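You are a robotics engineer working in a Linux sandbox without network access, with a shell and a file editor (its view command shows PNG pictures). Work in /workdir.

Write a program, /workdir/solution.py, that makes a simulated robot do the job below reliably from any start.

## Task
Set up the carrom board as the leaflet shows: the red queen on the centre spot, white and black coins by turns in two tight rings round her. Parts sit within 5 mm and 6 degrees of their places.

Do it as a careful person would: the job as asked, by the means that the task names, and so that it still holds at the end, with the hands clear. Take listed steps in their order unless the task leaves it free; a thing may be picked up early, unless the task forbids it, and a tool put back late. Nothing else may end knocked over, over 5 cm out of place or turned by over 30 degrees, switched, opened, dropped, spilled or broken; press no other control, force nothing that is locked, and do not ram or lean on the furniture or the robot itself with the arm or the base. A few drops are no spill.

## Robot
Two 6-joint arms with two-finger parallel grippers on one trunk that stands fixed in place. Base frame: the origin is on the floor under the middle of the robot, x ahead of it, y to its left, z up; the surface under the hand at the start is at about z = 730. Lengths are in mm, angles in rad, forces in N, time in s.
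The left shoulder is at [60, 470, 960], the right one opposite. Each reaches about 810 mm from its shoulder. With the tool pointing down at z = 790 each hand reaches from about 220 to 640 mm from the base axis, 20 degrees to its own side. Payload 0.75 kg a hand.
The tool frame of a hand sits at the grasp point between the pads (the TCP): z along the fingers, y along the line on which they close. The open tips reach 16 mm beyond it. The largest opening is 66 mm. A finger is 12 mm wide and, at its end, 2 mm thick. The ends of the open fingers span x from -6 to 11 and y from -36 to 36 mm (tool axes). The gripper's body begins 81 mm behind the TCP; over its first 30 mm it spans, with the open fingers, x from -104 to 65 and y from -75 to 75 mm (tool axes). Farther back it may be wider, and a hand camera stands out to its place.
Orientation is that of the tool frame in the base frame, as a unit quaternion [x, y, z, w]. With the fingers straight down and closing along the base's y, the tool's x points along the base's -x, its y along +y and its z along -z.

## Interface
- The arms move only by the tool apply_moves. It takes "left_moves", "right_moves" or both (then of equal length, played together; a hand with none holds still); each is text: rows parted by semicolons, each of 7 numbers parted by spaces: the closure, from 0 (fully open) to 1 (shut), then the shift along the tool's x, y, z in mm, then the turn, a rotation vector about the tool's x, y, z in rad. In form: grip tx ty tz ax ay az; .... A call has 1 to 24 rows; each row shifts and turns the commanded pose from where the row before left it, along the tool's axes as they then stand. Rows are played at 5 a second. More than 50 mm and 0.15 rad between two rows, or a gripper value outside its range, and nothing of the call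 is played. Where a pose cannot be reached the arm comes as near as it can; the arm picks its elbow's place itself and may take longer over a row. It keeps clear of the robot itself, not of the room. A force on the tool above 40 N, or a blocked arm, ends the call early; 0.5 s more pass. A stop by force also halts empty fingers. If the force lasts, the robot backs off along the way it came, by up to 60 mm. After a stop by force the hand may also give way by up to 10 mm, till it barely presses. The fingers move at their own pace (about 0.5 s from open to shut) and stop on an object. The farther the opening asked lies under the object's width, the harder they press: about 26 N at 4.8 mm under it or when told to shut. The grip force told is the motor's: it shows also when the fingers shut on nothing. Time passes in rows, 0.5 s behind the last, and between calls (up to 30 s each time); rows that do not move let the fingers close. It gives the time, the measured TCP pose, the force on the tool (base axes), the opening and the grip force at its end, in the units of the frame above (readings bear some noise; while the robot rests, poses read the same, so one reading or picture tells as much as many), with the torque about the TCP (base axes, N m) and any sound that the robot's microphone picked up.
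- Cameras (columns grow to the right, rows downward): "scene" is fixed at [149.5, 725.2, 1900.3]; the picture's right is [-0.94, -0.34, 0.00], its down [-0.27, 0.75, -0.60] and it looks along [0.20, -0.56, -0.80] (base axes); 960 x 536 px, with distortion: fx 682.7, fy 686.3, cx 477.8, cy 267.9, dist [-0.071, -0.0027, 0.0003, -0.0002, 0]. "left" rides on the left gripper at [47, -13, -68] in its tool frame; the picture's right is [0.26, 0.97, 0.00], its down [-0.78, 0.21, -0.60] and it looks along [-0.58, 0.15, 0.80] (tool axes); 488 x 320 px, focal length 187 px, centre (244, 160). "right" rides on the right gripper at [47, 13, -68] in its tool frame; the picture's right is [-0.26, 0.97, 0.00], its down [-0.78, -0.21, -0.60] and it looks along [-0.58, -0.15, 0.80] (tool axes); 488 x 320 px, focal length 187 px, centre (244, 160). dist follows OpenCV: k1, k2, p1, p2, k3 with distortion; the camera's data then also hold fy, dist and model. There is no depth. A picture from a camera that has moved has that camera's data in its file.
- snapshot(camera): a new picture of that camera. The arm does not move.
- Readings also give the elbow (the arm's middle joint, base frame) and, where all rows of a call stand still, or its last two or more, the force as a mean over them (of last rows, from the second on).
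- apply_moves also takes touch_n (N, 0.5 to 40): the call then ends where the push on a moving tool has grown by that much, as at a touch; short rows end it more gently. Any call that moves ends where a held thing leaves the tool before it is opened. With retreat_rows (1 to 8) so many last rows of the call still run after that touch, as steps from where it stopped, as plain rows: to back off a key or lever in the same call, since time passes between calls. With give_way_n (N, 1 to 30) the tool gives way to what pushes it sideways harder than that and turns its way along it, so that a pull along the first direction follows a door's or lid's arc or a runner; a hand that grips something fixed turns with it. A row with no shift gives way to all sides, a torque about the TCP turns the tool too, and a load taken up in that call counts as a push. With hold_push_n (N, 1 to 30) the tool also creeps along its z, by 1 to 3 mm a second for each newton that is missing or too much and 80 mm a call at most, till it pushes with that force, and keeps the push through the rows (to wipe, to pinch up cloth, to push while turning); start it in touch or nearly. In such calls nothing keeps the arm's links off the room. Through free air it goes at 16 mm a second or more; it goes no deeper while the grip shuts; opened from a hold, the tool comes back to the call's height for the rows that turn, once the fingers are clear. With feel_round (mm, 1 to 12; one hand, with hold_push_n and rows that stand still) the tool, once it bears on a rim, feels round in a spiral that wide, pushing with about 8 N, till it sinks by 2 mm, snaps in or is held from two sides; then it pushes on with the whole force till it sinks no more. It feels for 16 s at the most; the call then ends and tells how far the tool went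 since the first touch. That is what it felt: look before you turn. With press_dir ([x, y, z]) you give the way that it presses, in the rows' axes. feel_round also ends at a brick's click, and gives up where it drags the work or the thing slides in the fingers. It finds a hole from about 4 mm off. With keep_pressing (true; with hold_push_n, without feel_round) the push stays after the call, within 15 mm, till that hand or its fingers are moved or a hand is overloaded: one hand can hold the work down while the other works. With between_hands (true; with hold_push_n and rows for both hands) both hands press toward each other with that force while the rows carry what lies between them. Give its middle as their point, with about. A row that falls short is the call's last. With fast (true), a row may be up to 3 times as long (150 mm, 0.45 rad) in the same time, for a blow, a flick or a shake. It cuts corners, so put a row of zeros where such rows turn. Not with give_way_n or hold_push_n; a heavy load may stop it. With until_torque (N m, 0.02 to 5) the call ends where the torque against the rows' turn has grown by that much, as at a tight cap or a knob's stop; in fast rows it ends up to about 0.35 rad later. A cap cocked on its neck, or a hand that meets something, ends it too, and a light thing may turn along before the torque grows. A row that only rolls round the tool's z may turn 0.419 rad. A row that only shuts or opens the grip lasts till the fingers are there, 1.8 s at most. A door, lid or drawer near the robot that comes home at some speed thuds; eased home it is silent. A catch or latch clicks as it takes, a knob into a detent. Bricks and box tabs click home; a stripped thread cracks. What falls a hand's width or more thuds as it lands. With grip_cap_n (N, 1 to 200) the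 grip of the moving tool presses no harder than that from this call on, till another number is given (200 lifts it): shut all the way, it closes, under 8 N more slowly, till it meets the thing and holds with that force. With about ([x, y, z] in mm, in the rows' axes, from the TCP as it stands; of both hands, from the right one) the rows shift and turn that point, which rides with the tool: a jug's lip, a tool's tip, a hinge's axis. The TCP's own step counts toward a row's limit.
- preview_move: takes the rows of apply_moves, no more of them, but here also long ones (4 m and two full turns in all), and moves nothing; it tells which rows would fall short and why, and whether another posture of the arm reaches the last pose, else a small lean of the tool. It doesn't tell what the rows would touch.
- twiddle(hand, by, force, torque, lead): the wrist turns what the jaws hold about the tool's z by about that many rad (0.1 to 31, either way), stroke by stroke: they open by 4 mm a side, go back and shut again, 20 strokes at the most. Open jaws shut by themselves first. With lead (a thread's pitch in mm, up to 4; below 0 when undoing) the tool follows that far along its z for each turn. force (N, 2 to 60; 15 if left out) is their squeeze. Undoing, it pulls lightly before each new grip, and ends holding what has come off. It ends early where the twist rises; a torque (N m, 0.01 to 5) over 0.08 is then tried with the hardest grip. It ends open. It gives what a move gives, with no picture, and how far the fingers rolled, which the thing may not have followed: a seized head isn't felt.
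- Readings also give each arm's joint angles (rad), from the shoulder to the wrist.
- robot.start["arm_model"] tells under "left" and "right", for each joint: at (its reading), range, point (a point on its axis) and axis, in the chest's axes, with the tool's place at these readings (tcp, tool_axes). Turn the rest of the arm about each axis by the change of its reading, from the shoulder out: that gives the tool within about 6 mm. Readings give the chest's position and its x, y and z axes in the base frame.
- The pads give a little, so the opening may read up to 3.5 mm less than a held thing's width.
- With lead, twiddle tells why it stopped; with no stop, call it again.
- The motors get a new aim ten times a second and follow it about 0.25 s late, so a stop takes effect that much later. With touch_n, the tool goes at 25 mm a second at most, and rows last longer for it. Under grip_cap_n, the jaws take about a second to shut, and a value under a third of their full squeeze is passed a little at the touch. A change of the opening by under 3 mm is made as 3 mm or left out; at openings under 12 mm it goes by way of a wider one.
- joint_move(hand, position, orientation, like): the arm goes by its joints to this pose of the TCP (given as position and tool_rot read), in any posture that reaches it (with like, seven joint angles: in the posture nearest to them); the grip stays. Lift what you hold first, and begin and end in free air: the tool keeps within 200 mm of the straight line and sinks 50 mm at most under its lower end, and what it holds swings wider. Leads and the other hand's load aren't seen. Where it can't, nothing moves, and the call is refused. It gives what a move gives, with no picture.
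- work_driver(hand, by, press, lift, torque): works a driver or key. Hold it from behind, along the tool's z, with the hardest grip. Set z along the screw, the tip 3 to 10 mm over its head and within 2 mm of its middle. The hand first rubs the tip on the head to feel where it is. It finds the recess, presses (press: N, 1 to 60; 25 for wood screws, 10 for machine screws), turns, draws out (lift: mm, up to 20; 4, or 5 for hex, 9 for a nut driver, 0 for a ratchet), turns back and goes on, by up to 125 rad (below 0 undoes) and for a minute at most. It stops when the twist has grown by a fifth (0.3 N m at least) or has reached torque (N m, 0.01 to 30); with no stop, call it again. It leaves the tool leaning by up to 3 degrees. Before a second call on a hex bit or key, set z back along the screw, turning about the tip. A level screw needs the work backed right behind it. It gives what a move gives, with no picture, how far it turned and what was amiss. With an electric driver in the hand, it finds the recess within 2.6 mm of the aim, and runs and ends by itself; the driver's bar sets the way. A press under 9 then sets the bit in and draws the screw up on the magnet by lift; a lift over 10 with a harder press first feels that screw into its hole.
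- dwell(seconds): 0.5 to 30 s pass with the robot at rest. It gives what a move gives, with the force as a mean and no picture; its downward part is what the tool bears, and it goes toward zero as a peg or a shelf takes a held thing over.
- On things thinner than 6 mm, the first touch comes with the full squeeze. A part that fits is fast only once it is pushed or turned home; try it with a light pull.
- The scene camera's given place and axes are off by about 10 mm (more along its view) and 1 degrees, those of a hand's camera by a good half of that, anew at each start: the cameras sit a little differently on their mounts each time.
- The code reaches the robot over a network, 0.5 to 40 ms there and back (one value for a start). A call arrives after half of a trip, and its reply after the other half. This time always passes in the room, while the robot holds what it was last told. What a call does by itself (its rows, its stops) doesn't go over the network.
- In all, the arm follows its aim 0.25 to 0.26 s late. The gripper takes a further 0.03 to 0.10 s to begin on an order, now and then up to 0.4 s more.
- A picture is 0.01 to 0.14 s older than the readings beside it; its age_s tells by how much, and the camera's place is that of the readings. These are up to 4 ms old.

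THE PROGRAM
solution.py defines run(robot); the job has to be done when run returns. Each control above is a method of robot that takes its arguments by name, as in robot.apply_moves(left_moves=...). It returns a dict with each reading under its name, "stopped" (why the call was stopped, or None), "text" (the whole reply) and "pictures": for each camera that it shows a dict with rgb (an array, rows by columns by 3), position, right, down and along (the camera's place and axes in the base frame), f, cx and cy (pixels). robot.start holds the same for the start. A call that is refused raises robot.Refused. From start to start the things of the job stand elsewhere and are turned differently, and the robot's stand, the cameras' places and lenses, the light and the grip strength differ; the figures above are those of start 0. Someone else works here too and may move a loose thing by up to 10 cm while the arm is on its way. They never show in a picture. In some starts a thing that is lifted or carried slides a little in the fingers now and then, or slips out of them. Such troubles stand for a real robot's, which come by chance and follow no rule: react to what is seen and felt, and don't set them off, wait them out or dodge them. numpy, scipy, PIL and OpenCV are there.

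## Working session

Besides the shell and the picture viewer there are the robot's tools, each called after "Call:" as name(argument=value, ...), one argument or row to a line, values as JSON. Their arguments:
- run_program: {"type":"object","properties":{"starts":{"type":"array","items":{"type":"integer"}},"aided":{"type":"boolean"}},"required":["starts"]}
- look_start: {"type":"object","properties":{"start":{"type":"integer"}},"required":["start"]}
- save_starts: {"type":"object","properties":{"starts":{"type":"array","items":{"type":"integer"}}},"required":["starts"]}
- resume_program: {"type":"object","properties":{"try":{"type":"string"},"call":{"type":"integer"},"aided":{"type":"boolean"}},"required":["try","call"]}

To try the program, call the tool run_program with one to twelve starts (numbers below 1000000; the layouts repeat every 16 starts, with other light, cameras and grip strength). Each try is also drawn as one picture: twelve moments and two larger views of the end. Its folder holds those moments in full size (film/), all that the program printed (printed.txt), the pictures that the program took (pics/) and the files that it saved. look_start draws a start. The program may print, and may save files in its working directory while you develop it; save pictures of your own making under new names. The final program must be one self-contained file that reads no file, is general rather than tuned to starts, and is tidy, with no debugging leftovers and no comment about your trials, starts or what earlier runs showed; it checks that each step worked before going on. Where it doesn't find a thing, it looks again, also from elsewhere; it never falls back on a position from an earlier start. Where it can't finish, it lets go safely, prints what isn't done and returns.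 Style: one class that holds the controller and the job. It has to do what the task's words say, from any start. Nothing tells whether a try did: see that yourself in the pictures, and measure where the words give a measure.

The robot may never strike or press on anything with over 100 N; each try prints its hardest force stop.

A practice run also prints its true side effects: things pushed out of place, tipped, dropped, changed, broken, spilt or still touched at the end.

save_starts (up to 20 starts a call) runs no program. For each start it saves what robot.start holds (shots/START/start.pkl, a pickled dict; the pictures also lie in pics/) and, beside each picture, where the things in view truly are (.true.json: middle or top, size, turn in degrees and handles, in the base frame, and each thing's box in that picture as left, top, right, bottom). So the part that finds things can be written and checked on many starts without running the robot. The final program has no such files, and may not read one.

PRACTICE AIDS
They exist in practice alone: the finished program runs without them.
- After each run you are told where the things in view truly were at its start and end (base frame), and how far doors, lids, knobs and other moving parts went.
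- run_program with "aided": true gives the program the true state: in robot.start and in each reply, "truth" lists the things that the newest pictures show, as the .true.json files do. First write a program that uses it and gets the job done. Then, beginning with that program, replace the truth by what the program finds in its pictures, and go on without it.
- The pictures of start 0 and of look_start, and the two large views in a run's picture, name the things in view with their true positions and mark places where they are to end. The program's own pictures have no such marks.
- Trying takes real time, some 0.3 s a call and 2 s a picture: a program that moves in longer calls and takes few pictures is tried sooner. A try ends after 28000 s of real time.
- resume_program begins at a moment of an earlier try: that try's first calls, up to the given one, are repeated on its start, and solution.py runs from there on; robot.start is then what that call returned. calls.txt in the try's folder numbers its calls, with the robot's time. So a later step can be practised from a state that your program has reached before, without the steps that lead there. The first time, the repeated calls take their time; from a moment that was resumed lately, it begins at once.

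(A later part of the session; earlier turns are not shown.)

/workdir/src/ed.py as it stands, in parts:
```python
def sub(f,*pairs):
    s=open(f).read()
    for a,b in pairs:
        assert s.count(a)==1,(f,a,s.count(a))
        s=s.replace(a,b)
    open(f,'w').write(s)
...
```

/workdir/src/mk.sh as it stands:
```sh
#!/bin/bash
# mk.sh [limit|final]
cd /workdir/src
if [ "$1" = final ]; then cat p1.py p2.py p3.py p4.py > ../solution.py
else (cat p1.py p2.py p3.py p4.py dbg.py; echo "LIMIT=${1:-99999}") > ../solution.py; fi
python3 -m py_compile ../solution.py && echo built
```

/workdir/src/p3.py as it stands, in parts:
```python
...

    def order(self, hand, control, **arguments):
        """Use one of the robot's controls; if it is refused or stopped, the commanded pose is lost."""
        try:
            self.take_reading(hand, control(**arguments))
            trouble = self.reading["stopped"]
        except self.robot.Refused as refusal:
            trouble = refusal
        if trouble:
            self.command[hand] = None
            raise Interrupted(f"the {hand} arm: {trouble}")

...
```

```bash
cd /workdir/src; cat p4.py; cat dbg.py
```

```text
    # ---- Keeping track of the coins

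    def note_coins(self, view, middle, span):
        """Bring the list of coins up to date with what a picture shows."""
        found, kept = self.find_coins(view, middle, span), []
        for coin in self.coins:
            same = [new for new in found if distance(coin.at, new.at) < 22]
            for new in same:
                new.failures = coin.failures
            outline = project(view, view.camera, self.coin_outline(coin.kind, coin.at, view.camera[:3, 3])[0])
            in_view = sample(view.clear, outline).mean() > 0.85 and distance(coin.at, middle) < span - 5
            if not same and (coin.upright or not in_view or self.colour(view, coin.at) == coin.kind):
                kept.append(coin)
        self.coins = kept + found
        return found

    def forget(self, coin):
        self.coins = [other for other in self.coins if other is not coin]
        self.last_seen[coin.kind] = coin.at

    def refit(self, view, coin, slack=3.0):
        """Measure a coin anew from close by."""
        level = self.floor_level(coin.at)
        if coin.upright:
            seen = [at for at in self.find_patches(view, coin.kind) if distance(at, coin.at) < 20]
        else:
            fit = self.fit_coin(view, coin.kind, at_height(coin.at, level), 0.3 if level == 0 else 3.0, slack)
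            seen = [new.at for new in ([fit] if fit else self.find_coins(view, coin.at, 15)) if new.kind == coin.kind]
        if not seen:
            self.forget(coin)
            raise Interrupted(f"a {coin.kind} coin is no longer where it was seen")
        coin.at = seen[0]

    def look_over(self, point, height=110.0):
        """Look at the coins round a point with the hand on that side."""
        hand = "left" if point[1] > 150 else "right"
        self.use(hand)
        if not self.held[hand]:
            self.opening[hand] = FULL_OPEN
        self.travel(hand, self.easy_stance(hand, at_height(point - 25 * heading(self.easy_bearing(hand, point)), height)))
        view = self.look(hand)
        self.note_coins(view, point, 1.5 * height)
        return view

    def inspect(self):
        """Measure the pattern; if the board is not where it was, find it and all coins anew."""
        if not self.look_over(np.zeros(3), 90.0).on_board:
            self.coins = []
            self.loosen(BASE, [*BASE_SIGMA[:2], 0.2, 60, 60, 0.5])
            self.search_board()
            self.look_over(np.zeros(3), 90.0)

    def count(self, kind):
        return sum(coin.kind == kind for coin in self.coins)

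    def search(self, kind):
        """Look for coins of a kind till all are known: first for flat ones, then for ones on edge."""
        start, views = self.last_seen[kind], []
        for point in [start, *sorted(LOOKOUTS, key=lambda point: distance(point, start))]:
            views.append(self.look_over(point))
            if self.count(kind) >= self.stock[kind]:
                return
        checked = []
        for point in (point for view in views for point in self.find_patches(view, kind)):
            if len(checked) < 8 and all(distance(point, other) > 25 for other in checked):
                checked.append(point)
                patches = self.find_patches(self.look_over(point, 60.0), kind)
                self.coins += [new_coin(kind, at, 0.0, True) for at in patches if distance(at, point) < 20][:1]
                if self.count(kind) >= self.stock[kind]:
                    return
        self.stock[kind] = self.count(kind)

    def laid(self, place):
        """The coin that lies on this place or nearly, or None."""
        return next((coin for coin in self.coins if coin.kind == place.kind and not coin.upright
                     and distance(coin.at, place.at) < 14), None)

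    def loose_coins(self):
        laid = [self.laid(place) for place in self.places]
        return [coin for coin in self.coins if not any(coin is other for other in laid)]

    def room_along(self, start, end, moving=None):
        """How near the middle of any other coin a straight way comes."""
        return min([distance_from_way(coin.at, start, end) for coin in self.coins if coin is not moving] + [99.0])

    # ---- Handling one coin

    def clearance(self, stance, others):
        """The least gap between the open hand and the frame, the robot's stand or these coins."""
        fingers = [(x, side * (PICK_OPENING / 2 + y), z) for side in (-1, 1)
                   for back, front, y, z in ((-6, 5, 2, 16), (-8, 7, 6, 8), (-10, 10, 13, -8)) for x in (back, 0, front)]
        body = [(-112, y, z) for y in (-25, 25) for z in (-120, -85)]
        points = transform(self.tool_at(stance), fingers + body)
        in_base = transform(np.linalg.inv(self.base()), points)
        middle = (FRAME_INNER + FRAME_OUTER) / 2
        gaps = [np.maximum(np.abs(off_centre(points) - middle) - (FRAME_OUTER - middle), points[:, 2] - FRAME_TOP),
                np.maximum(in_base[:, 0] - STAND_FRONT, in_base[:, 2] - STAND_TOP)]
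        gaps += [np.maximum(distance(points, coin.at) - RADIUS, points[:, 2] - coin.at[2] - THICKNESS)
                 for coin in others]
        return np.min(gaps)

    def plan_grip(self, hand, coin):
        """The best stance in which to grip a coin and its clearance, or None.

        After a failure the fingers close along one or the other side of the
        trays, in case they met a rim.
        """
        others = [other for other in self.coins if other is not coin and distance(other.at, coin.at) < 70]
        wanted = (self.easy_bearing(hand, coin.at), SIDE[hand] * np.pi / 2, 0.0)[coin.failures % 3]
        plans = []
        for swing in np.arange(-0.55, 1.75, 0.08):
            bearing = self.azimuth(hand, coin.at) + SIDE[hand] * swing
            tilt = self.least_tilt(hand, coin.at, bearing)
            if tilt and (swing > 0.2 or distance(coin.at, self.shoulder(hand)) > 420):
                stance = np.r_[coin.at - GRIP_OFFSET * heading(bearing), bearing, tilt]
                room = self.clearance(stance, others)
                plans.append((2 * abs(bearing - wanted) + 5 * tilt - min(room, 6), stance, room))
        return min(plans, key=lambda plan: plan[0])[1:] if plans else None

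    def pick(self, hand, coin, stance):
        """Grip a coin by its edge and lift it."""
        forward = heading(stance[3])
        coin.failures += 1
        self.use(hand)
        self.opening[hand] = PICK_OPENING
        self.approach(hand, stance, 10, 36 if coin.upright else 30)
        self.refit(self.look(hand), coin, 6.0)
        self.nudge(hand, coin.at - (GRIP_OFFSET + 5) * forward + (0, 0, 11))
        for attempt in range(6):
            if not coin.upright:
                self.refit(self.look(hand), coin)
            miss = coin.at - GRIP_OFFSET * forward - self.heel(hand)
            if distance(miss, (0, 0)) < 2.2 and miss[2] > -1.2 or attempt == 5:
                break
            self.nudge(hand, self.heel(hand) + miss - 0.2 * (miss @ forward) * forward - (0, 0, 1), 0.02, learn=False)
        if distance(miss, (0, 0)) > 5 or miss[2] < -4:
            raise Interrupted(f"the fingers did not get down round a {coin.kind} coin")
        self.set_opening(hand, 0.0)
        if not self.holding(hand):
            raise Interrupted(f"the fingers missed a {coin.kind} coin")
        self.forget(coin)
        self.held[hand] = SimpleNamespace(kind=coin.kind, upright=coin.upright, tilt=stance[4])
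        self.withdraw(hand, 4, self.carry_height(coin.at) - min(coin.at[2], self.heel(hand)[2]))

    def holding(self, hand):
        return self.opening[hand] == 0 and self.width(hand) > 3.5

    def carry_height(self, point):
        """Coins are carried low, where a fall does least harm, but clear of what lies in the way."""
        if abs(off_centre(point) - (FRAME_INNER + FRAME_OUTER) / 2) < 65:
            return FRAME_TOP + 13
        below = [coin.at[2] + (2 * RADIUS if coin.upright else THICKNESS)
                 for coin in self.loose_coins() if distance(coin.at, point) < 65]
        return max(below + [0.0]) + 12

    def carry(self, hand, stance):
        """Take the held coin to just above a stance, past the pockets and round the pattern."""
        here, forward = self.stance(hand), heading(stance[3])
        lane = 14.0
        if distance(stance, (0, 0)) < RING_ROAD:
            lane = max(lane, stance[:3] @ forward + np.sqrt(RING_ROAD ** 2 - np.cross(stance[:3], forward)[2] ** 2))
        entry = stance[:3] - lane * forward
        angles = [(np.arctan2(y, x) - LAY_BEARING) % (2 * np.pi) + LAY_BEARING for x, y in (here[:2], entry[:2])]
        radii = np.clip([distance(here, (0, 0)), distance(entry, (0, 0))], RING_ROAD, 175)
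        if distance(here, (0, 0)) > 190:
            off_diagonal = angles[0] % (np.pi / 2) - np.pi / 4
            angles[0] += np.copysign(max(0.0, 0.38 - abs(off_diagonal)), off_diagonal)
        count = int(abs(angles[1] - angles[0]) / 0.19) + 2
        arc = np.linspace(*radii, count)[:, None] * heading(np.linspace(*angles, count))
        corners = [at_height(here, 0), *arc, stance[:3] - 14 * forward]
        points = [point for start, end in zip(corners, corners[1:]) if distance(start, end) > 3
                  for point in self.divided(start, end, 27)]
        turning = np.minimum(1, np.arange(1, len(points) + 1) / max(1, len(points) - lane / 27))
        way = [np.r_[at_height(point, self.carry_height(point)), here[3:] + share * (stance[3:] - here[3:])]
               for point, share in zip(points, turning)]
        self.arrive(hand, way, stance, 7, 10)

    def set_down(self, hand, spot, bearing):
        """Carry the held coin to a spot on the board and let go; the fingers stay round it."""
        held = self.held[hand]
        tilt = max(held.tilt, self.least_tilt(hand, spot, bearing) or MOST_TILT)
        stance = np.r_[spot - GRIP_OFFSET * heading(bearing), bearing, tilt]
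        self.carry(hand, stance)
        if not self.look(hand).on_board:
            raise Interrupted("the board is not where it was")
        for _ in range(3):
            if self.heel(hand)[2] > 1.5 and not held.upright:
                self.nudge(hand, stance[:3], learn=False)
        if not self.holding(hand):
            raise Interrupted(f"a {held.kind} coin slipped from the fingers")
        if held.upright:
            self.tip_out(hand)
        else:
            self.set_opening(hand, PICK_OPENING)
        self.held[hand] = None
        self.coins.append(new_coin(held.kind, at_height(self.heel(hand) + GRIP_OFFSET * heading(bearing), 0), 1.0))
        return self.coins[-1]

    def tip_out(self, hand):
        """Let go of a coin that was gripped on edge with the hand leaning, so that it falls flat."""
        level = self.command[hand]
        bearing = self.stance(hand)[3]
        lean = 0.55 * SIDE[hand] * heading(bearing) - 0.28 * heading(bearing + np.pi / 2)
        self.play(hand, self.rows_to(hand, shifted(level, np.r_[lean, 0, 0, 3])))
        self.set_opening(hand, PICK_OPENING)
        self.play(hand, self.rows_to(hand, shifted(self.command[hand], np.array([0, 0, 0, 0, 0, 30.0])))
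                  + self.rows_to(hand, shifted(level, np.array([0, 0, 0, 0, 0, 30.0]))))
        self.aim[hand] = self.aim[hand] - (0, 0.05, 0, 0, 0, 0)

    def put_aside(self, hand):
        """Set the held coin down on a free spot that both hands reach."""
        spot = max(RELAYS, key=lambda spot: min(self.room_along(spot, spot), 58))
        self.use(hand)
        coin = self.set_down(hand, spot, self.easy_bearing(hand, spot))
        self.withdraw(hand, 10, 36)
        self.refit(self.look(hand), coin, 6.0)

    def lay(self, place):
        """Set the held coin down short of its place and push it home ahead of the narrowed fingers."""
        bearing = np.interp(distance(place.at, self.shoulder("right")), (670, 730), (LAY_BEARING, 0.65))
        forward, short = heading(bearing), 22.0
        while (self.least_tilt("right", place.at - short * forward, bearing) or np.pi) > self.held["right"].tilt + 0.05:
            short += 2
        coin = self.set_down("right", place.at - short * forward, bearing)
        self.queen_laid |= coin.kind == "red"
        for _ in range(3):
            self.nudge("right", coin.at - (PUSH_OFFSET + 5) * forward + (0, 0, 2), 0.05)
            self.refit(self.look("right"), coin, 6.0)
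            if (coin.at - self.heel("right")) @ forward > PUSH_OFFSET + 0.5:
                break
        self.set_opening("right", NARROW_OPENING)
        ahead = PUSH_OFFSET * forward
        for _ in range(12):
            left = (place.at - coin.at) @ forward
            if left < 0.9:
                break
            goal = place.at - max(0.0, 0.3 * left - 0.6, left - 30) * forward
            self.nudge("right", at_height(goal - ahead, 0.5), np.clip(left / 900, 0.005, 0.025), learn=False)
            coin.at = at_height(self.heel("right") + ahead, 0)
            self.refit(self.look("right"), coin, 4.0)
            ahead = at_height(coin.at - self.heel("right"), 0)
        self.withdraw("right", 25, 30)
        self.inspect()

    def drag(self, coin, target):
        """Draw a coin over the board with the fingertips resting on its top."""
        bearing = self.azimuth("right", coin.at) + 0.2 if distance(coin.at, self.shoulder("right")) > 640 \
            else self.easy_bearing("right", coin.at)
        seat = (0, 0, THICKNESS) - GRIP_OFFSET * heading(bearing)
        stance = np.r_[coin.at + seat, bearing, self.least_tilt("right", coin.at, bearing) or MOST_TILT]
        coin.failures += 1
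        self.use("right")
        self.opening["right"] = NARROW_OPENING
        self.approach("right", stance, 14, 22)
        for short, height in ((5, 7), (1.5, -2.5)):
            self.refit(self.look("right"), coin, 4.0)
            self.nudge("right", coin.at + seat - short * heading(bearing) + (0, 0, height), 0.02, learn=False)
        step = np.zeros(3)
        for _ in range(12):
            coin.at = coin.at + step
            self.refit(self.look("right"), coin, 4.0)
            left = distance(coin.at, target)
            if left < 1.0 or distance(coin.at + seat, self.heel("right")) > 9:
                break
            before = self.heel("right")
            self.nudge("right", before + at_height((target - coin.at) * min(0.85, 25 / left), -1.5),
                       np.clip(left / 600, 0.005, 0.03), learn=False)
            step = at_height(self.heel("right") - before, 0)
        self.withdraw("right", 0, 30)
        self.inspect()

    # ---- The job

    def in_base(self, point):
        return transform(self.base(), point)

    def search_board(self):
        """Look for the board from several places within the right hand's reach."""
        for point in ((470, -190, 910), (430, -120, 880), (500, -300, 900), (400, -20, 900), (380, -250, 950)):
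            self.travel("right", self.easy_stance("right", self.in_base(point), 0.56))
            if self.find_board(self.picture("right"), 3):
                return
        raise Unfinished("the board was not found")

    def calibrate(self, hand):
        """Learn the camera's mount from the fingertips and the joints' offsets from the board."""
        self.use(hand)
        edges = []
        for point in CALIBRATION[hand][:2]:
            self.travel(hand, self.easy_stance(hand, np.array(point)))
            for opening in (FULL_OPEN, 46, 28):
                self.set_opening(hand, opening)
                view = self.picture(hand)
                edges += self.fingertip_edges(view, -1) + self.fingertip_edges(view, 1)
        if not self.fit_mount(view, edges):
            raise Unfinished(f"the {hand} fingertips were not made out")
        self.opening[hand], found = PICK_OPENING, False
        for point in CALIBRATION[hand][2:]:
            self.travel(hand, self.easy_stance(hand, np.array(point), 0.45))
            found = found and self.look(hand).on_board or self.find_board(self.picture(hand), 2)
        if not found:
            raise Unfinished(f"the {hand} hand's camera did not find the board")
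        self.calibrated.append(hand)

    def prepare(self):
        for hand in HANDS:
            self.active = hand
            self.jump(hand, self.easy_stance(hand, self.in_base((420, -SIDE[hand] * 400, 930))))
        self.search_board()
        for hand in reversed(HANDS):
            self.calibrate(hand)
        self.last_seen = {kind: np.array([-90.0, -350.0 if kind == "black" else 350.0, 0.0]) for kind in self.stock}

    def fetch(self, coins):
        """Pick up the handiest of these coins; which hand has it, or None if none can be gripped."""
        for coin in sorted(coins, key=lambda coin: (coin.failures, off_centre(coin.at) > FRAME_INNER,
                                                    coin.support < 0.6, -coin.at[0])):
            hands = ("right", "left") if coin.at[1] < 170 else ("left",)
            plans = [(hand, *plan) for hand in hands for plan in [self.plan_grip(hand, coin)] if plan]
            if not plans:
                continue
            hand, stance, room = next((plan for plan in plans if plan[2] > 0), plans[0])
            if room < 0 and coin.at[2] > -2 and not coin.upright and coin.failures < 2 and hand == "right":
                self.clear_away(coin)
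                return None
            self.pick(hand, coin, stance)
            return hand
        raise Unfinished("a coin lies out of reach")

    def clear_away(self, coin):
        """Draw a coin to a free spot outside the ring road."""
        spots = [radius * heading(angle) for radius in (150, 180) for angle in np.arange(2.0, 6.0, 0.1)]

        def cost(spot):
            start = coin.at + 6 * (spot - coin.at) / (distance(spot, coin.at) + 1e-9)
            return (distance(spot, coin.at) - 20 * min(self.room_along(start, spot, coin), 33)
                    - 10 * min(self.room_along(spot, spot, coin), 55) + 300 * (distance(spot, coin.at) < 20))

        self.drag(coin, min((spot for spot in spots if self.least_tilt("right", spot, self.azimuth("right", spot))),
                            key=cost))

    def obstacles(self, place):
        """The coins in the way of filling a place: loose ones near the pattern and laid ones behind it."""
        forward = heading(LAY_BEARING)
        empty = [other.at for other in self.places if not self.laid(other)]
        loose = [coin for coin in self.loose_coins() if distance(coin.at, empty).min() < 33
                 or distance(coin.at, (0, 0)) < RING_ROAD + 20 and coin.at @ forward < 40]
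        behind = [self.laid(other) for other in self.places
                  if self.laid(other) and (place.at - other.at) @ forward > 0.45 * distance(place.at, other.at)]
        return loose + behind

    def advance(self):
        """Do what is needed next; False once nothing is."""
        if len(self.calibrated) < len(HANDS):
            self.prepare()
        for hand in HANDS:
            if self.held[hand]:
                self.put_aside(hand)
        for kind in ("black", "white", "red"):
            if self.count(kind) < self.stock[kind]:
                self.search(kind)
        upright = [coin for coin in self.coins if coin.upright]
        if upright:
            self.fetch(upright)
            return True
        empty = [place for place in self.places if not self.laid(place)]
        if empty:
            place = empty[0]
            spares = [coin for coin in self.loose_coins() if coin.kind == place.kind]
            for coin in spares:
                if distance(coin.at, place.at) < 60 and self.room_along(coin.at, place.at, coin) > 26 \
                        and coin.failures < 3:
                    self.drag(coin, place.at)
                    return True
            obstacles = [coin for coin in self.obstacles(place) if coin.failures < 8]
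            if obstacles:
                self.clear_away(min(obstacles, key=lambda coin: coin.at @ heading(LAY_BEARING)))
                return True
        off = [other for other in self.places if self.laid(other) and other.repairs < 4
               and distance(self.laid(other).at, other.at) > 2.6 + 0.3 * other.repairs
               and self.least_tilt("right", other.at, self.azimuth("right", other.at))]
        if off:
            worst = max(off, key=lambda other: distance(self.laid(other).at, other.at))
            worst.repairs += 1
            self.drag(self.laid(worst), worst.at)
        elif not empty:
            return False
        elif not spares:
            self.stock[place.kind] += 1
            self.search(place.kind)
            if not any(coin.kind == place.kind for coin in self.loose_coins()):
                raise Unfinished(f"a {place.kind} coin was not found")
        elif self.fetch(spares) == "right":
            self.lay(place)
        return True

    def recover(self):
        """After a step broke off: get clear, and see what became of the coins."""
        hand = self.active
        spot = at_height(self.heel(hand), 0)
        if self.held[hand] and not self.holding(hand):
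            self.last_seen[self.held[hand].kind], self.held[hand] = spot, None
        self.rise(hand)
        if len(self.calibrated) == len(HANDS):
            self.look_over(spot)
            self.inspect()

    def set_up(self):
        shaken = False
        try:
            for _ in range(150):
                try:
                    if shaken:
                        self.recover()
                    shaken = False
                    if not self.advance():
                        break
                except Interrupted as reason:
                    print(reason)
                    shaken = True
        except Unfinished as reason:
            print(reason)
        for hand in HANDS:
            self.park(hand)


def run(robot):
    Carrom(robot).set_up()


import pickle, time, traceback, sys
np.set_printoptions(precision=1,suppress=True,linewidth=220,sign=' ')
class Counted:
    def __init__(s,r): s.r=r;s.n=0;s.start=r.start;s.Refused=r.Refused;s.truth=None
    def __getattr__(s,k):
        f=getattr(s.r,k)
        def g(**kw):
            s.n+=1;x=f(**kw)
            if k=='snapshot': s.truth=x.get('truth')
            return x
        return g
class Dbg(Carrom):
    def __init__(s,r):
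        s.f=open('log.txt','w');s.V=[];s.phase='';s.t0=time.time();s.ev=[];super().__init__(r)
    def L(s,*a):
        print(s.robot.n,*a,file=s.f,flush=True)
    def picture(s,h):
        v=super().picture(h);s.V.append(dict(n=s.robot.n,hand=h,phase=s.phase,f=v.focal,fits=[],width=s.width(h),q=s.joints(h),held=s.held[h] and s.held[h].kind,truth=s.robot.truth,queen=s.queen_laid));s.rec(v);return v
    def rec(s,v):
        s.V[-1].update(camera=v.camera,on=v.on_board,tool=s.tool(v.hand),mount=s.mount(v.hand),state=s.state.copy(),coins=[(c.kind,c.at) for c in s.coins])
    def look(s,h):
        a=s.heel(h);v=super().look(h);s.rec(v);st=s.stance(h)
        s.L('   look',int(v.on_board),'heel',st[:3],np.degrees(st[3:]),'corr',st[:3]-a);return v
    def find_board(s,v,least):
        ok=super().find_board(v,least);s.rec(v);s.L('find_board',ok,s.state[BASE][2:]*[57.3,1,1,1]);return ok
    def fit_mount(s,v,E):
        ok=super().fit_mount(v,E);s.L('mount',ok,s.mount(v.hand)[:3,3],np.array([(project(v,s.mount(v.hand),p)-u)@n for p,u,n in E]));return ok
    def fit_coin(s,v,kind,guess,*a,**k):
        c=super().fit_coin(v,kind,guess,*a,**k);s.V[-1]['fits'].append((kind,guess,c and c.at,c and c.support));return c
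    def refit(s,v,coin,*a):
        s.V[-1]['refit']=(coin.kind,coin.at,a);super().refit(v,coin,*a);d=coin.at-s.heel(v.hand);b=s.stance(v.hand)[3];F=s.V[-1]['fits']
        s.L('     coin',coin.at,'rel',np.array([d@heading(b),d@heading(b+np.pi/2),d[2]]),'sup %.2f'%(F and F[0][3] or 0))
    def note_coins(s,v,*a):
        s.V[-1]['note']=a;F=super().note_coins(v,*a);s.L('     seen',' '.join('%s%.1f,%.1f,%.0f(%.1f)'%(k.kind[0],*k.at,k.support) for k in F));return F
    def errs(s):
        return ' '.join('%s%.1f'%(p.kind[0],distance(s.laid(p).at,p.at)) if s.laid(p) else '-' for p in s.places)
    def inspect(s):
        s.phase='inspect';super().inspect();s.L('STATE',s.errs(),'| loose',''.join(sorted(c.kind[0] for c in s.loose_coins())))
    def drive(s,h,path,learn=True):
        q0=s.true_joints(h);super().drive(h,path,learn);q=s.true_joints(h)
        s.L('  drive',h[0],len(path),'goal',s.heel(h,path[-1]),'err',s.heel(h)-s.heel(h,path[-1]),'dq',np.round(1e3*(path[-1]-q0)).astype(int),'lag',np.round(1e3*(s.aim[h]-s.joints(h))).astype(int))
    def set_opening(s,h,w):
        super().set_opening(h,w);s.L('  opening',h[0],w,s.width(h),s.reading[h+'_grip_force'])
    def order(s,h,*a,**k):
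        try: super().order(h,*a,**k)
        except Interrupted as e:
            s.L('STOP',str(e)[:90],s.heel(h));raise
    def pick(s,h,coin,st):
        s.phase='pick';s.L('PICK',h,coin.kind,coin.at,np.degrees(st[3:]),'up'*coin.upright,'t',s.reading['clock'],round(time.time()-s.t0));super().pick(h,coin,st)
    def advance(s):
        if s.robot.n>LIMIT: raise SystemExit
        return super().advance()
    def lay(s,p):
        s.phase='lay';s.L('LAY',p.at);super().lay(p)
    def put_aside(s,h):
        s.phase='aside';s.L('ASIDE',h);super().put_aside(h)
    def drag(s,c,t):
        s.phase='drag';s.L('DRAG',c.kind,c.at,t);s.ev.append('drag%d'%s.robot.n);super().drag(c,t)
    def search(s,k):
        s.phase='search';s.L('SEARCH',k,s.count(k),s.last_seen[k]);s.ev.append('search%d'%s.robot.n);super().search(k)
    def recover(s):
        s.phase='recover';s.L('RECOVER');s.ev.append('recover%d'%s.robot.n);super().recover()
def run(robot):
    c=Dbg(Counted(robot))
    try: c.set_up()
    except SystemExit: pass
    except BaseException: traceback.print_exc(file=sys.stdout)
    pickle.dump(c.V,open('views.pkl','wb'))
    print('calls',c.robot.n,'real',round(time.time()-c.t0),'err',c.errs(),'|',*c.ev)
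```

```bash
cd /workdir/src; cat ed.py; python3 - <<'E'
from ed import *
sub('p3.py','def order(self, hand, control, **arguments):','def order(self, hand, control, /, **arguments):')
sub('dbg.py','def order(s,h,*a,**k):','def order(s,h,/,*a,**k):')
E
./mk.sh 330; python3 --version; cat pic.py lg.sh
```

```text
def sub(f,*pairs):
    s=open(f).read()
    for a,b in pairs:
        assert s.count(a)==1,(f,a,s.count(a))
        s=s.replace(a,b)
    open(f,'w').write(s)
def cut(f,a,b,new):
    s=open(f).read();assert s.count(a)==1,(a,s.count(a));i=s.index(a);j=s.index(b,i+1) if b else len(s)
    open(f,'w').write(s[:i]+new+s[j:])
built
Python 3.13.15
import sys,pickle,os,glob
sys.path.insert(0,'/workdir/dev')
exec(open('/workdir/src/p1.py').read()+open('/workdir/src/p2.py').read())
from sheet import sheet
np.set_printoptions(precision=2,suppress=True,linewidth=180)
def views(run):
    V=pickle.load(open(f'/workdir/runs/{run}/views.pkl','rb'))
    F=sorted([f for f in glob.glob(f'/workdir/runs/{run}/pics/*.png') if '/000_' not in f],key=lambda f:int(os.path.basename(f).split('_')[0]))
    for v,f in zip(V,F): v['file']=f
    return {v['n']:v for v in V if 'file' in v}
def rgb(run,v): return cv2.imread(v['file'])[...,::-1].copy()
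def replay(run,v):
    c=Carrom.__new__(Carrom);c.marks,c.mark_normals,c.mark_kinds=board_marks()
    c.robot=SimpleNamespace(snapshot=lambda camera:{'pictures':{camera:dict(rgb=rgb(run,v),f=v['f'],cx=244,cy=160)}})
    c.camera=lambda h:v['camera'];c.mount=lambda h:v['mount'];c.width=lambda h:v['width'];c.tool=lambda h:v['tool']
    c.queen_laid=True;c.coins=[SimpleNamespace(kind=k,at=a) for k,a in v['coins']];c.held={v['hand']:None}
    return c,c.picture(v['hand'])
def dots(im,U,col,k,o):
    for u in U:
        cv2.circle(im,tuple(int(x) for x in np.clip((u-o+.5)*k-.5,-9,9999).round()),1 if k>2 else 0,col,-1)
if __name__=='__main__':
    run=sys.argv[1];V=views(run);ims=[];mode=sys.argv[2]
    k,o,sz,cols={'z':(3,np.array([140,20]),(200,170),3),'f':(1,np.array([0,0]),(488,320),4),'m':(2,np.array([110,0]),(260,200),3)}[mode[0]]
    for n in sys.argv[3:]:
        for n in([m for m in V if int(n.split('-')[0])<=m<=int(n.split('-')[-1])]):
            v=V[n];c,view=replay(run,v)
            im=cv2.resize(rgb(run,v)[o[1]:o[1]+sz[1],o[0]:o[0]+sz[0]],None,fx=k,fy=k,interpolation=cv2.INTER_CUBIC)
            if 'o' in mode:
                for kind,g,at,s in v['fits']:
                    if at is not None: dots(im,project(view,view.camera,c.coin_outline(kind,at,view.camera[:3,3])[0]),{'white':(0,0,255),'black':(255,255,0),'red':(0,255,255)}[kind],k,o)
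                if v['on']: dots(im,project(view,view.camera,c.marks),(0,255,0),k,o)
            cv2.putText(im,str(n),(5,im.shape[0]-8),0,0.7,(0,255,255),2);ims.append(im)
    sheet(ims,min(cols,len(ims)))
#!/bin/bash
# lg.sh run from to
awk -v a=$2 -v b=$3 '$1>=a && $1<=b' /workdir/runs/$1/log.txt | sed -E 's/ +/ /g; s/\[ /[/g; s/ \]/]/g' | cut -c1-${4:-200}Traceback (most recent call last):
  File "<stdin>", line 2, in <module>
  File "/workdir/src/ed.py", line 3, in sub
    for a,b in pairs:
        ^^^
ValueError: too many values to unpack (expected 2)
```

Call:
run_program(
  starts=[3,9],
  aided=true,
)

```text
start 3: the program ran to its end; ended at 0 s after 0 calls; force stops 0; side effects: none; picture: runs/013_start3/film.png
truly, at the start (base frame, mm): carrom board middle [538.0, -97.0, 744.0], turned -90.0 degrees; red queen middle [550.0, 295.0, 740.0], turned -3.0 degrees; white carrom coin middle [345.0, 243.0, 740.0], turned -3.0 degrees; white carrom coin middle [396.0, 244.0, 740.0], turned -3.0 degrees; white carrom coin middle [448.0, 240.0, 740.0], turned -3.0 degrees; white carrom coin middle [496.0, 240.0, 740.0], turned -3.0 degrees; white carrom coin middle [549.0, 234.0, 740.0], turned -3.0 degrees; white carrom coin middle [350.0, 304.0, 740.0], turned -3.0 degrees; white carrom coin middle [401.0, 301.0, 740.0], turned -3.0 degrees; white carrom coin middle [450.0, 298.0, 740.0], turned -3.0 degrees; white carrom coin middle [501.0, 298.0, 740.0], turned -3.0 degrees; black carrom coin middle [327.0, -482.0, 740.0], turned -1.0 degrees; black carrom coin middle [381.0, -481.0, 740.0], turned -1.0 degrees; black carrom coin middle [431.0, -481.0, 740.0], turned -1.0 degrees; black carrom coin middle [331.0, -424.0, 740.0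], turned -1.0 degrees; black carrom coin middle [379.0, -420.0, 740.0], turned -1.0 degrees
truly, at the end (base frame, mm): carrom board middle [538.0, -97.0, 744.0], turned -90.0 degrees; red queen middle [550.0, 295.0, 740.0], turned -3.0 degrees; white carrom coin middle [345.0, 243.0, 740.0], turned -3.0 degrees; white carrom coin middle [396.0, 244.0, 740.0], turned -3.0 degrees; white carrom coin middle [448.0, 240.0, 740.0], turned -3.0 degrees; white carrom coin middle [496.0, 240.0, 740.0], turned -3.0 degrees; white carrom coin middle [549.0, 234.0, 740.0], turned -3.0 degrees; white carrom coin middle [350.0, 304.0, 740.0], turned -3.0 degrees; white carrom coin middle [401.0, 301.0, 740.0], turned -3.0 degrees; white carrom coin middle [450.0, 298.0, 740.0], turned -3.0 degrees; white carrom coin middle [501.0, 298.0, 740.0], turned -3.0 degrees; black carrom coin middle [327.0, -482.0, 740.0], turned -1.0 degrees; black carrom coin middle [381.0, -481.0, 740.0], turned -1.0 degrees; black carrom coin middle [431.0, -481.0, 740.0], turned -1.0 degrees; black carrom coin middle [331.0, -424.0, 740.0], turned -1.0 degrees; black carrom coin middle [379.0, -420.0, 740.0], turned -1.0 degrees
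Traceback (most recent call last):
  File "solution.py", line 1279, in run
    try: c.set_up()
         ~~~~~~~~^^
  File "solution.py", line 1200, in set_up
    if not self.advance():
           ~~~~~~~~~~~~^^
  File "solution.py", line 1266, in advance
    return super().advance()
           ~~~~~~~~~~~~~~~^^
  File "solution.py", line 1139, in advance
    self.prepare()
    ~~~~~~~~~~~~^^
  File "solution.py", line 1092, in prepare
    self.jump(hand, self.easy_stance(hand, self.in_base((420, -SIDE[hand] * 400, 930))))
    ~~~~~~~~~^^^^^^^^^^^^^^^^^^^^^^^^^^^^^^^^^^^^^^^^^^^^^^^^^^^^^^^^^^^^^^^^^^^^^^^^^^^
  File "solution.py", line 755, in jump
    self.order(hand, self.robot.joint_move, hand=hand, position=goal[:3, 3].tolist(),
    ~~~~~~~~~~^^^^^^^^^^^^^^^^^^^^^^^^^^^^^^^^^^^^^^^^^^^^^^^^^^^^^^^^^^^^^^^^^^^^^^^
  File "solution.py", line 1259, in order
    try: super().order(h,*a,**k)
         ~~~~~~~~~~~~~^^^^^^^^^^
TypeError: Carrom.order() got multiple values for argument 'hand'
calls 0 real 0 err - - - - - - - - - - - - - - - - - - - |

start 9: the program ran to its end; ended at 0 s after 0 calls; force stops 0; side effects: none; picture: runs/013_start9/film.png
truly, at the start (base frame, mm): carrom board middle [638.0, -97.0, 744.0], turned -90.0 degrees; red queen middle [665.0, 313.0, 740.0], turned -12.0 degrees; white carrom coin middle [455.0, 295.0, 740.0], turned -12.0 degrees; white carrom coin middle [505.0, 288.0, 740.0], turned -12.0 degrees; white carrom coin middle [556.0, 275.0, 740.0], turned -12.0 degrees; white carrom coin middle [603.0, 267.0, 740.0], turned -12.0 degrees; white carrom coin middle [654.0, 253.0, 740.0], turned -12.0 degrees; white carrom coin middle [469.0, 355.0, 740.0], turned -12.0 degrees; white carrom coin middle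 [519.0, 343.0, 740.0], turned -12.0 degrees; white carrom coin middle [566.0, 332.0, 740.0], turned -12.0 degrees; white carrom coin middle [617.0, 324.0, 740.0], turned -12.0 degrees; black carrom coin middle [452.0, -516.0, 740.0], turned 8.0 degrees; black carrom coin middle [506.0, -506.0, 740.0], turned 8.0 degrees; black carrom coin middle [555.0, -498.0, 740.0], turned 8.0 degrees; black carrom coin middle [602.0, -489.0, 740.0], turned 8.0 degrees; black carrom coin middle [652.0, -484.0, 740.0], turned 8.0 degrees
truly, at the end (base frame, mm): carrom board middle [638.0, -97.0, 744.0], turned -90.0 degrees; red queen middle [665.0, 313.0, 740.0], turned -12.0 degrees; white carrom coin middle [455.0, 295.0, 740.0], turned -12.0 degrees; white carrom coin middle [505.0, 288.0, 740.0], turned -12.0 degrees; white carrom coin middle [556.0, 275.0, 740.0], turned -12.0 degrees; white carrom coin middle [603.0, 267.0, 740.0], turned -12.0 degrees; white carrom coin middle [654.0, 253.0, 740.0], turned -12.0 degrees; white carrom coin middle [469.0, 355.0, 740.0], turned -12.0 degrees; white carrom coin middle [519.0, 343.0, 740.0], turned -12.0 degrees; white carrom coin middle [566.0, 332.0, 740.0], turned -12.0 degrees; white carrom coin middle [617.0, 324.0, 740.0], turned -12.0 degrees; black carrom coin middle [452.0, -516.0, 740.0], turned 8.0 degrees; black carrom coin middle [506.0, -506.0, 740.0], turned 8.0 degrees; black carrom coin middle [555.0, -498.0, 740.0], turned 8.0 degrees; black carrom coin middle [602.0, -489.0, 740.0], turned 8.0 degrees; black carrom coin middle [652.0, -484.0, 740.0], turned 8.0 degrees
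Traceback (most recent call last):
  File "solution.py", line 1279, in run
    try: c.set_up()
         ~~~~~~~~^^
  File "solution.py", line 1200, in set_up
    if not self.advance():
           ~~~~~~~~~~~~^^
  File "solution.py", line 1266, in advance
    return super().advance()
           ~~~~~~~~~~~~~~~^^
  File "solution.py", line 1139, in advance
    self.prepare()
    ~~~~~~~~~~~~^^
  File "solution.py", line 1092, in prepare
    self.jump(hand, self.easy_stance(hand, self.in_base((420, -SIDE[hand] * 400, 930))))
    ~~~~~~~~~^^^^^^^^^^^^^^^^^^^^^^^^^^^^^^^^^^^^^^^^^^^^^^^^^^^^^^^^^^^^^^^^^^^^^^^^^^^
  File "solution.py", line 755, in jump
    self.order(hand, self.robot.joint_move, hand=hand, position=goal[:3, 3].tolist(),
    ~~~~~~~~~~^^^^^^^^^^^^^^^^^^^^^^^^^^^^^^^^^^^^^^^^^^^^^^^^^^^^^^^^^^^^^^^^^^^^^^^
  File "solution.py", line 1259, in order
    try: super().order(h,*a,**k)
         ~~~~~~~~~~~~~^^^^^^^^^^
TypeError: Carrom.order() got multiple values for argument 'hand'
calls 0 real 0 err - - - - - - - - - - - - - - - - - - - |
```

```bash
cd /workdir/src; python3 - <<'E'
from ed import *
sub('p3.py',('def order(self, hand, control, **arguments):','def order(self, hand, control, /, **arguments):'))
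sub('dbg.py',('def order(s,h,*a,**k):','def order(s,h,/,*a,**k):'))
E
./mk.sh 330; grep -n "def order" ../solution.py
```

```text
built
657:    def order(self, hand, control, /, **arguments):
1258:    def order(s,h,/,*a,**k):
```

Call:
run_program(
  starts=[3,9],
  aided=true,
)

```text
start 3: the program ran to its end; ended at 401 s after 336 calls; force stops 0; side effects: carrom white2 is still touched; picture: runs/014_start3/film.png
truly, at the start (base frame, mm): carrom board middle [538.0, -97.0, 744.0], turned -90.0 degrees; red queen middle [550.0, 295.0, 740.0], turned -3.0 degrees; white carrom coin middle [345.0, 243.0, 740.0], turned -3.0 degrees; white carrom coin middle [396.0, 244.0, 740.0], turned -3.0 degrees; white carrom coin middle [448.0, 240.0, 740.0], turned -3.0 degrees; white carrom coin middle [496.0, 240.0, 740.0], turned -3.0 degrees; white carrom coin middle [549.0, 234.0, 740.0], turned -3.0 degrees; white carrom coin middle [350.0, 304.0, 740.0], turned -3.0 degrees; white carrom coin middle [401.0, 301.0, 740.0], turned -3.0 degrees; white carrom coin middle [450.0, 298.0, 740.0], turned -3.0 degrees; white carrom coin middle [501.0, 298.0, 740.0], turned -3.0 degrees; black carrom coin middle [327.0, -482.0, 740.0], turned -1.0 degrees; black carrom coin middle [381.0, -481.0, 740.0], turned -1.0 degrees; black carrom coin middle [431.0, -481.0, 740.0], turned -1.0 degrees; black carrom coin middle [331.0, -424.0, 740.0], turned -1.0 degrees; black carrom coin middle [379.0, -420.0, 740.0], turned -1.0 degrees
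truly, at the end (base frame, mm): carrom board middle [538.0, -97.0, 744.0], turned -90.0 degrees; red queen middle [544.0, 289.0, 740.0], turned -5.0 degrees; white carrom coin middle [339.0, 241.0, 740.0], turned -3.0 degrees; white carrom coin middle [390.0, 241.0, 740.0], turned -3.0 degrees; white carrom coin middle [441.0, 240.0, 762.0], turned -4.0 degrees; white carrom coin middle [507.0, -44.0, 748.0], turned -40.0 degrees; white carrom coin middle [569.0, -44.0, 748.0], turned -39.0 degrees; white carrom coin middle [344.0, 302.0, 740.0], turned -4.0 degrees; white carrom coin middle [396.0, 298.0, 740.0], turned -4.0 degrees; white carrom coin middle [569.0, -97.0, 748.0], turned -38.0 degrees; white carrom coin middle [600.0, -96.0, 748.0], turned -39.0 degrees; black carrom coin middle [329.0, -483.0, 740.0], turned -1.0 degrees; black carrom coin middle [384.0, -482.0, 740.0], turned -1.0 degrees; black carrom coin middle [553.0, -71.0, 748.0], turned 15.0 degrees; black carrom coin middle [539.0, -42.0, 748.0], turned 20.0 degrees; black carrom coin middle [586.0, -70.0, 748.0], turned 24.0 degrees
a white coin is no longer where it was seen
calls 336 real 216 err w0.6 b1.3 b1.3 b0.8 w1.6 w0.4 w0.3 - - - - - - - - - - - - | search49 search56 recover228

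start 9: the program ran to its end; ended at 514 s after 334 calls; force stops 1, the hardest at 49 N; side effects: none; picture: runs/014_start9/film.png
truly, at the start (base frame, mm): carrom board middle [638.0, -97.0, 744.0], turned -90.0 degrees; red queen middle [665.0, 313.0, 740.0], turned -12.0 degrees; white carrom coin middle [455.0, 295.0, 740.0], turned -12.0 degrees; white carrom coin middle [505.0, 288.0, 740.0], turned -12.0 degrees; white carrom coin middle [556.0, 275.0, 740.0], turned -12.0 degrees; white carrom coin middle [603.0, 267.0, 740.0], turned -12.0 degrees; white carrom coin middle [654.0, 253.0, 740.0], turned -12.0 degrees; white carrom coin middle [469.0, 355.0, 740.0], turned -12.0 degrees; white carrom coin middle [519.0, 343.0, 740.0], turned -12.0 degrees; white carrom coin middle [566.0, 332.0, 740.0], turned -12.0 degrees; white carrom coin middle [617.0, 324.0, 740.0], turned -12.0 degrees; black carrom coin middle [452.0, -516.0, 740.0], turned 8.0 degrees; black carrom coin middle [506.0, -506.0, 740.0], turned 8.0 degrees; black carrom coin middle [555.0, -498.0, 740.0], turned 8.0 degrees; black carrom coin middle [602.0, -489.0, 740.0], turned 8.0 degrees; black carrom coin middle [652.0, -484.0, 740.0], turned 8.0 degrees
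truly, at the end (base frame, mm): carrom board middle [630.0, -94.0, 744.0], turned -90.0 degrees; red queen middle [665.0, 313.0, 740.0], turned -12.0 degrees; white carrom coin middle [455.0, 295.0, 740.0], turned -12.0 degrees; white carrom coin middle [505.0, 288.0, 740.0], turned -12.0 degrees; white carrom coin middle [556.0, 275.0, 740.0], turned -12.0 degrees; white carrom coin middle [603.0, 267.0, 740.0], turned -12.0 degrees; white carrom coin middle [654.0, 253.0, 740.0], turned -12.0 degrees; white carrom coin middle [469.0, 354.0, 740.0], turned -12.0 degrees; white carrom coin middle [519.0, 343.0, 740.0], turned -12.0 degrees; white carrom coin middle [566.0, 332.0, 740.0], turned -12.0 degrees; white carrom coin middle [454.0, 14.0, 748.0], turned -42.0 degrees; black carrom coin middle [452.0, -516.0, 740.0], turned 8.0 degrees; black carrom coin middle [506.0, -506.0, 740.0], turned 8.0 degrees; black carrom coin middle [555.0, -498.0, 740.0], turned 8.0 degrees; black carrom coin middle [602.0, -489.0, 740.0], turned 8.0 degrees; black carrom coin middle [447.0, -458.0, 740.0], turned 8.0 degrees
the right arm: stopped in row 21 (right hand): the force on the tool passed its limit at 49 N (the readings are from after the stop); the commanded pose is now the measured one
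the right arm: it found no way there; nothing moved
the right arm: it found no way there; nothing moved
the right arm: it found no way there; nothing moved
the right arm: it found no way there; nothing moved
the right arm: it found no way there; nothing moved
the right arm: it found no way there; nothing moved
the right arm: it found no way there; nothing moved
a white coin is no longer where it was seen
a white coin is no longer where it was seen
a white coin is no longer where it was seen
the fingers did not get down round a white coin
the right arm: stopped in row 15 (right hand): the arm was blocked; the commanded pose is now the measured one
a white coin is no longer where it was seen
a white coin is no longer where it was seen
a white coin is no longer where it was seen
a white coin is no longer where it was seen
the fingers did not get down round a white coin
a white coin is no longer where it was seen
a white coin is no longer where it was seen
a white coin is no longer where it was seen
a white coin is no longer where it was seen
a white coin is no longer where it was seen
a white coin is no longer where it was seen
a white coin is no longer where it was seen
calls 334 real 246 err - - - - - - - - - - - - - - - - - - - | search49 search54 recover88 recover90 recover92 recover94 recover96 recover98 recover100 recover102 recover118 recover131 recover142 recover161 recover167 drag173 recover175 recover183 recover193 recover203 recover229 recover240 recover252 recover265 recover278 recover291 recover308 recover322
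```

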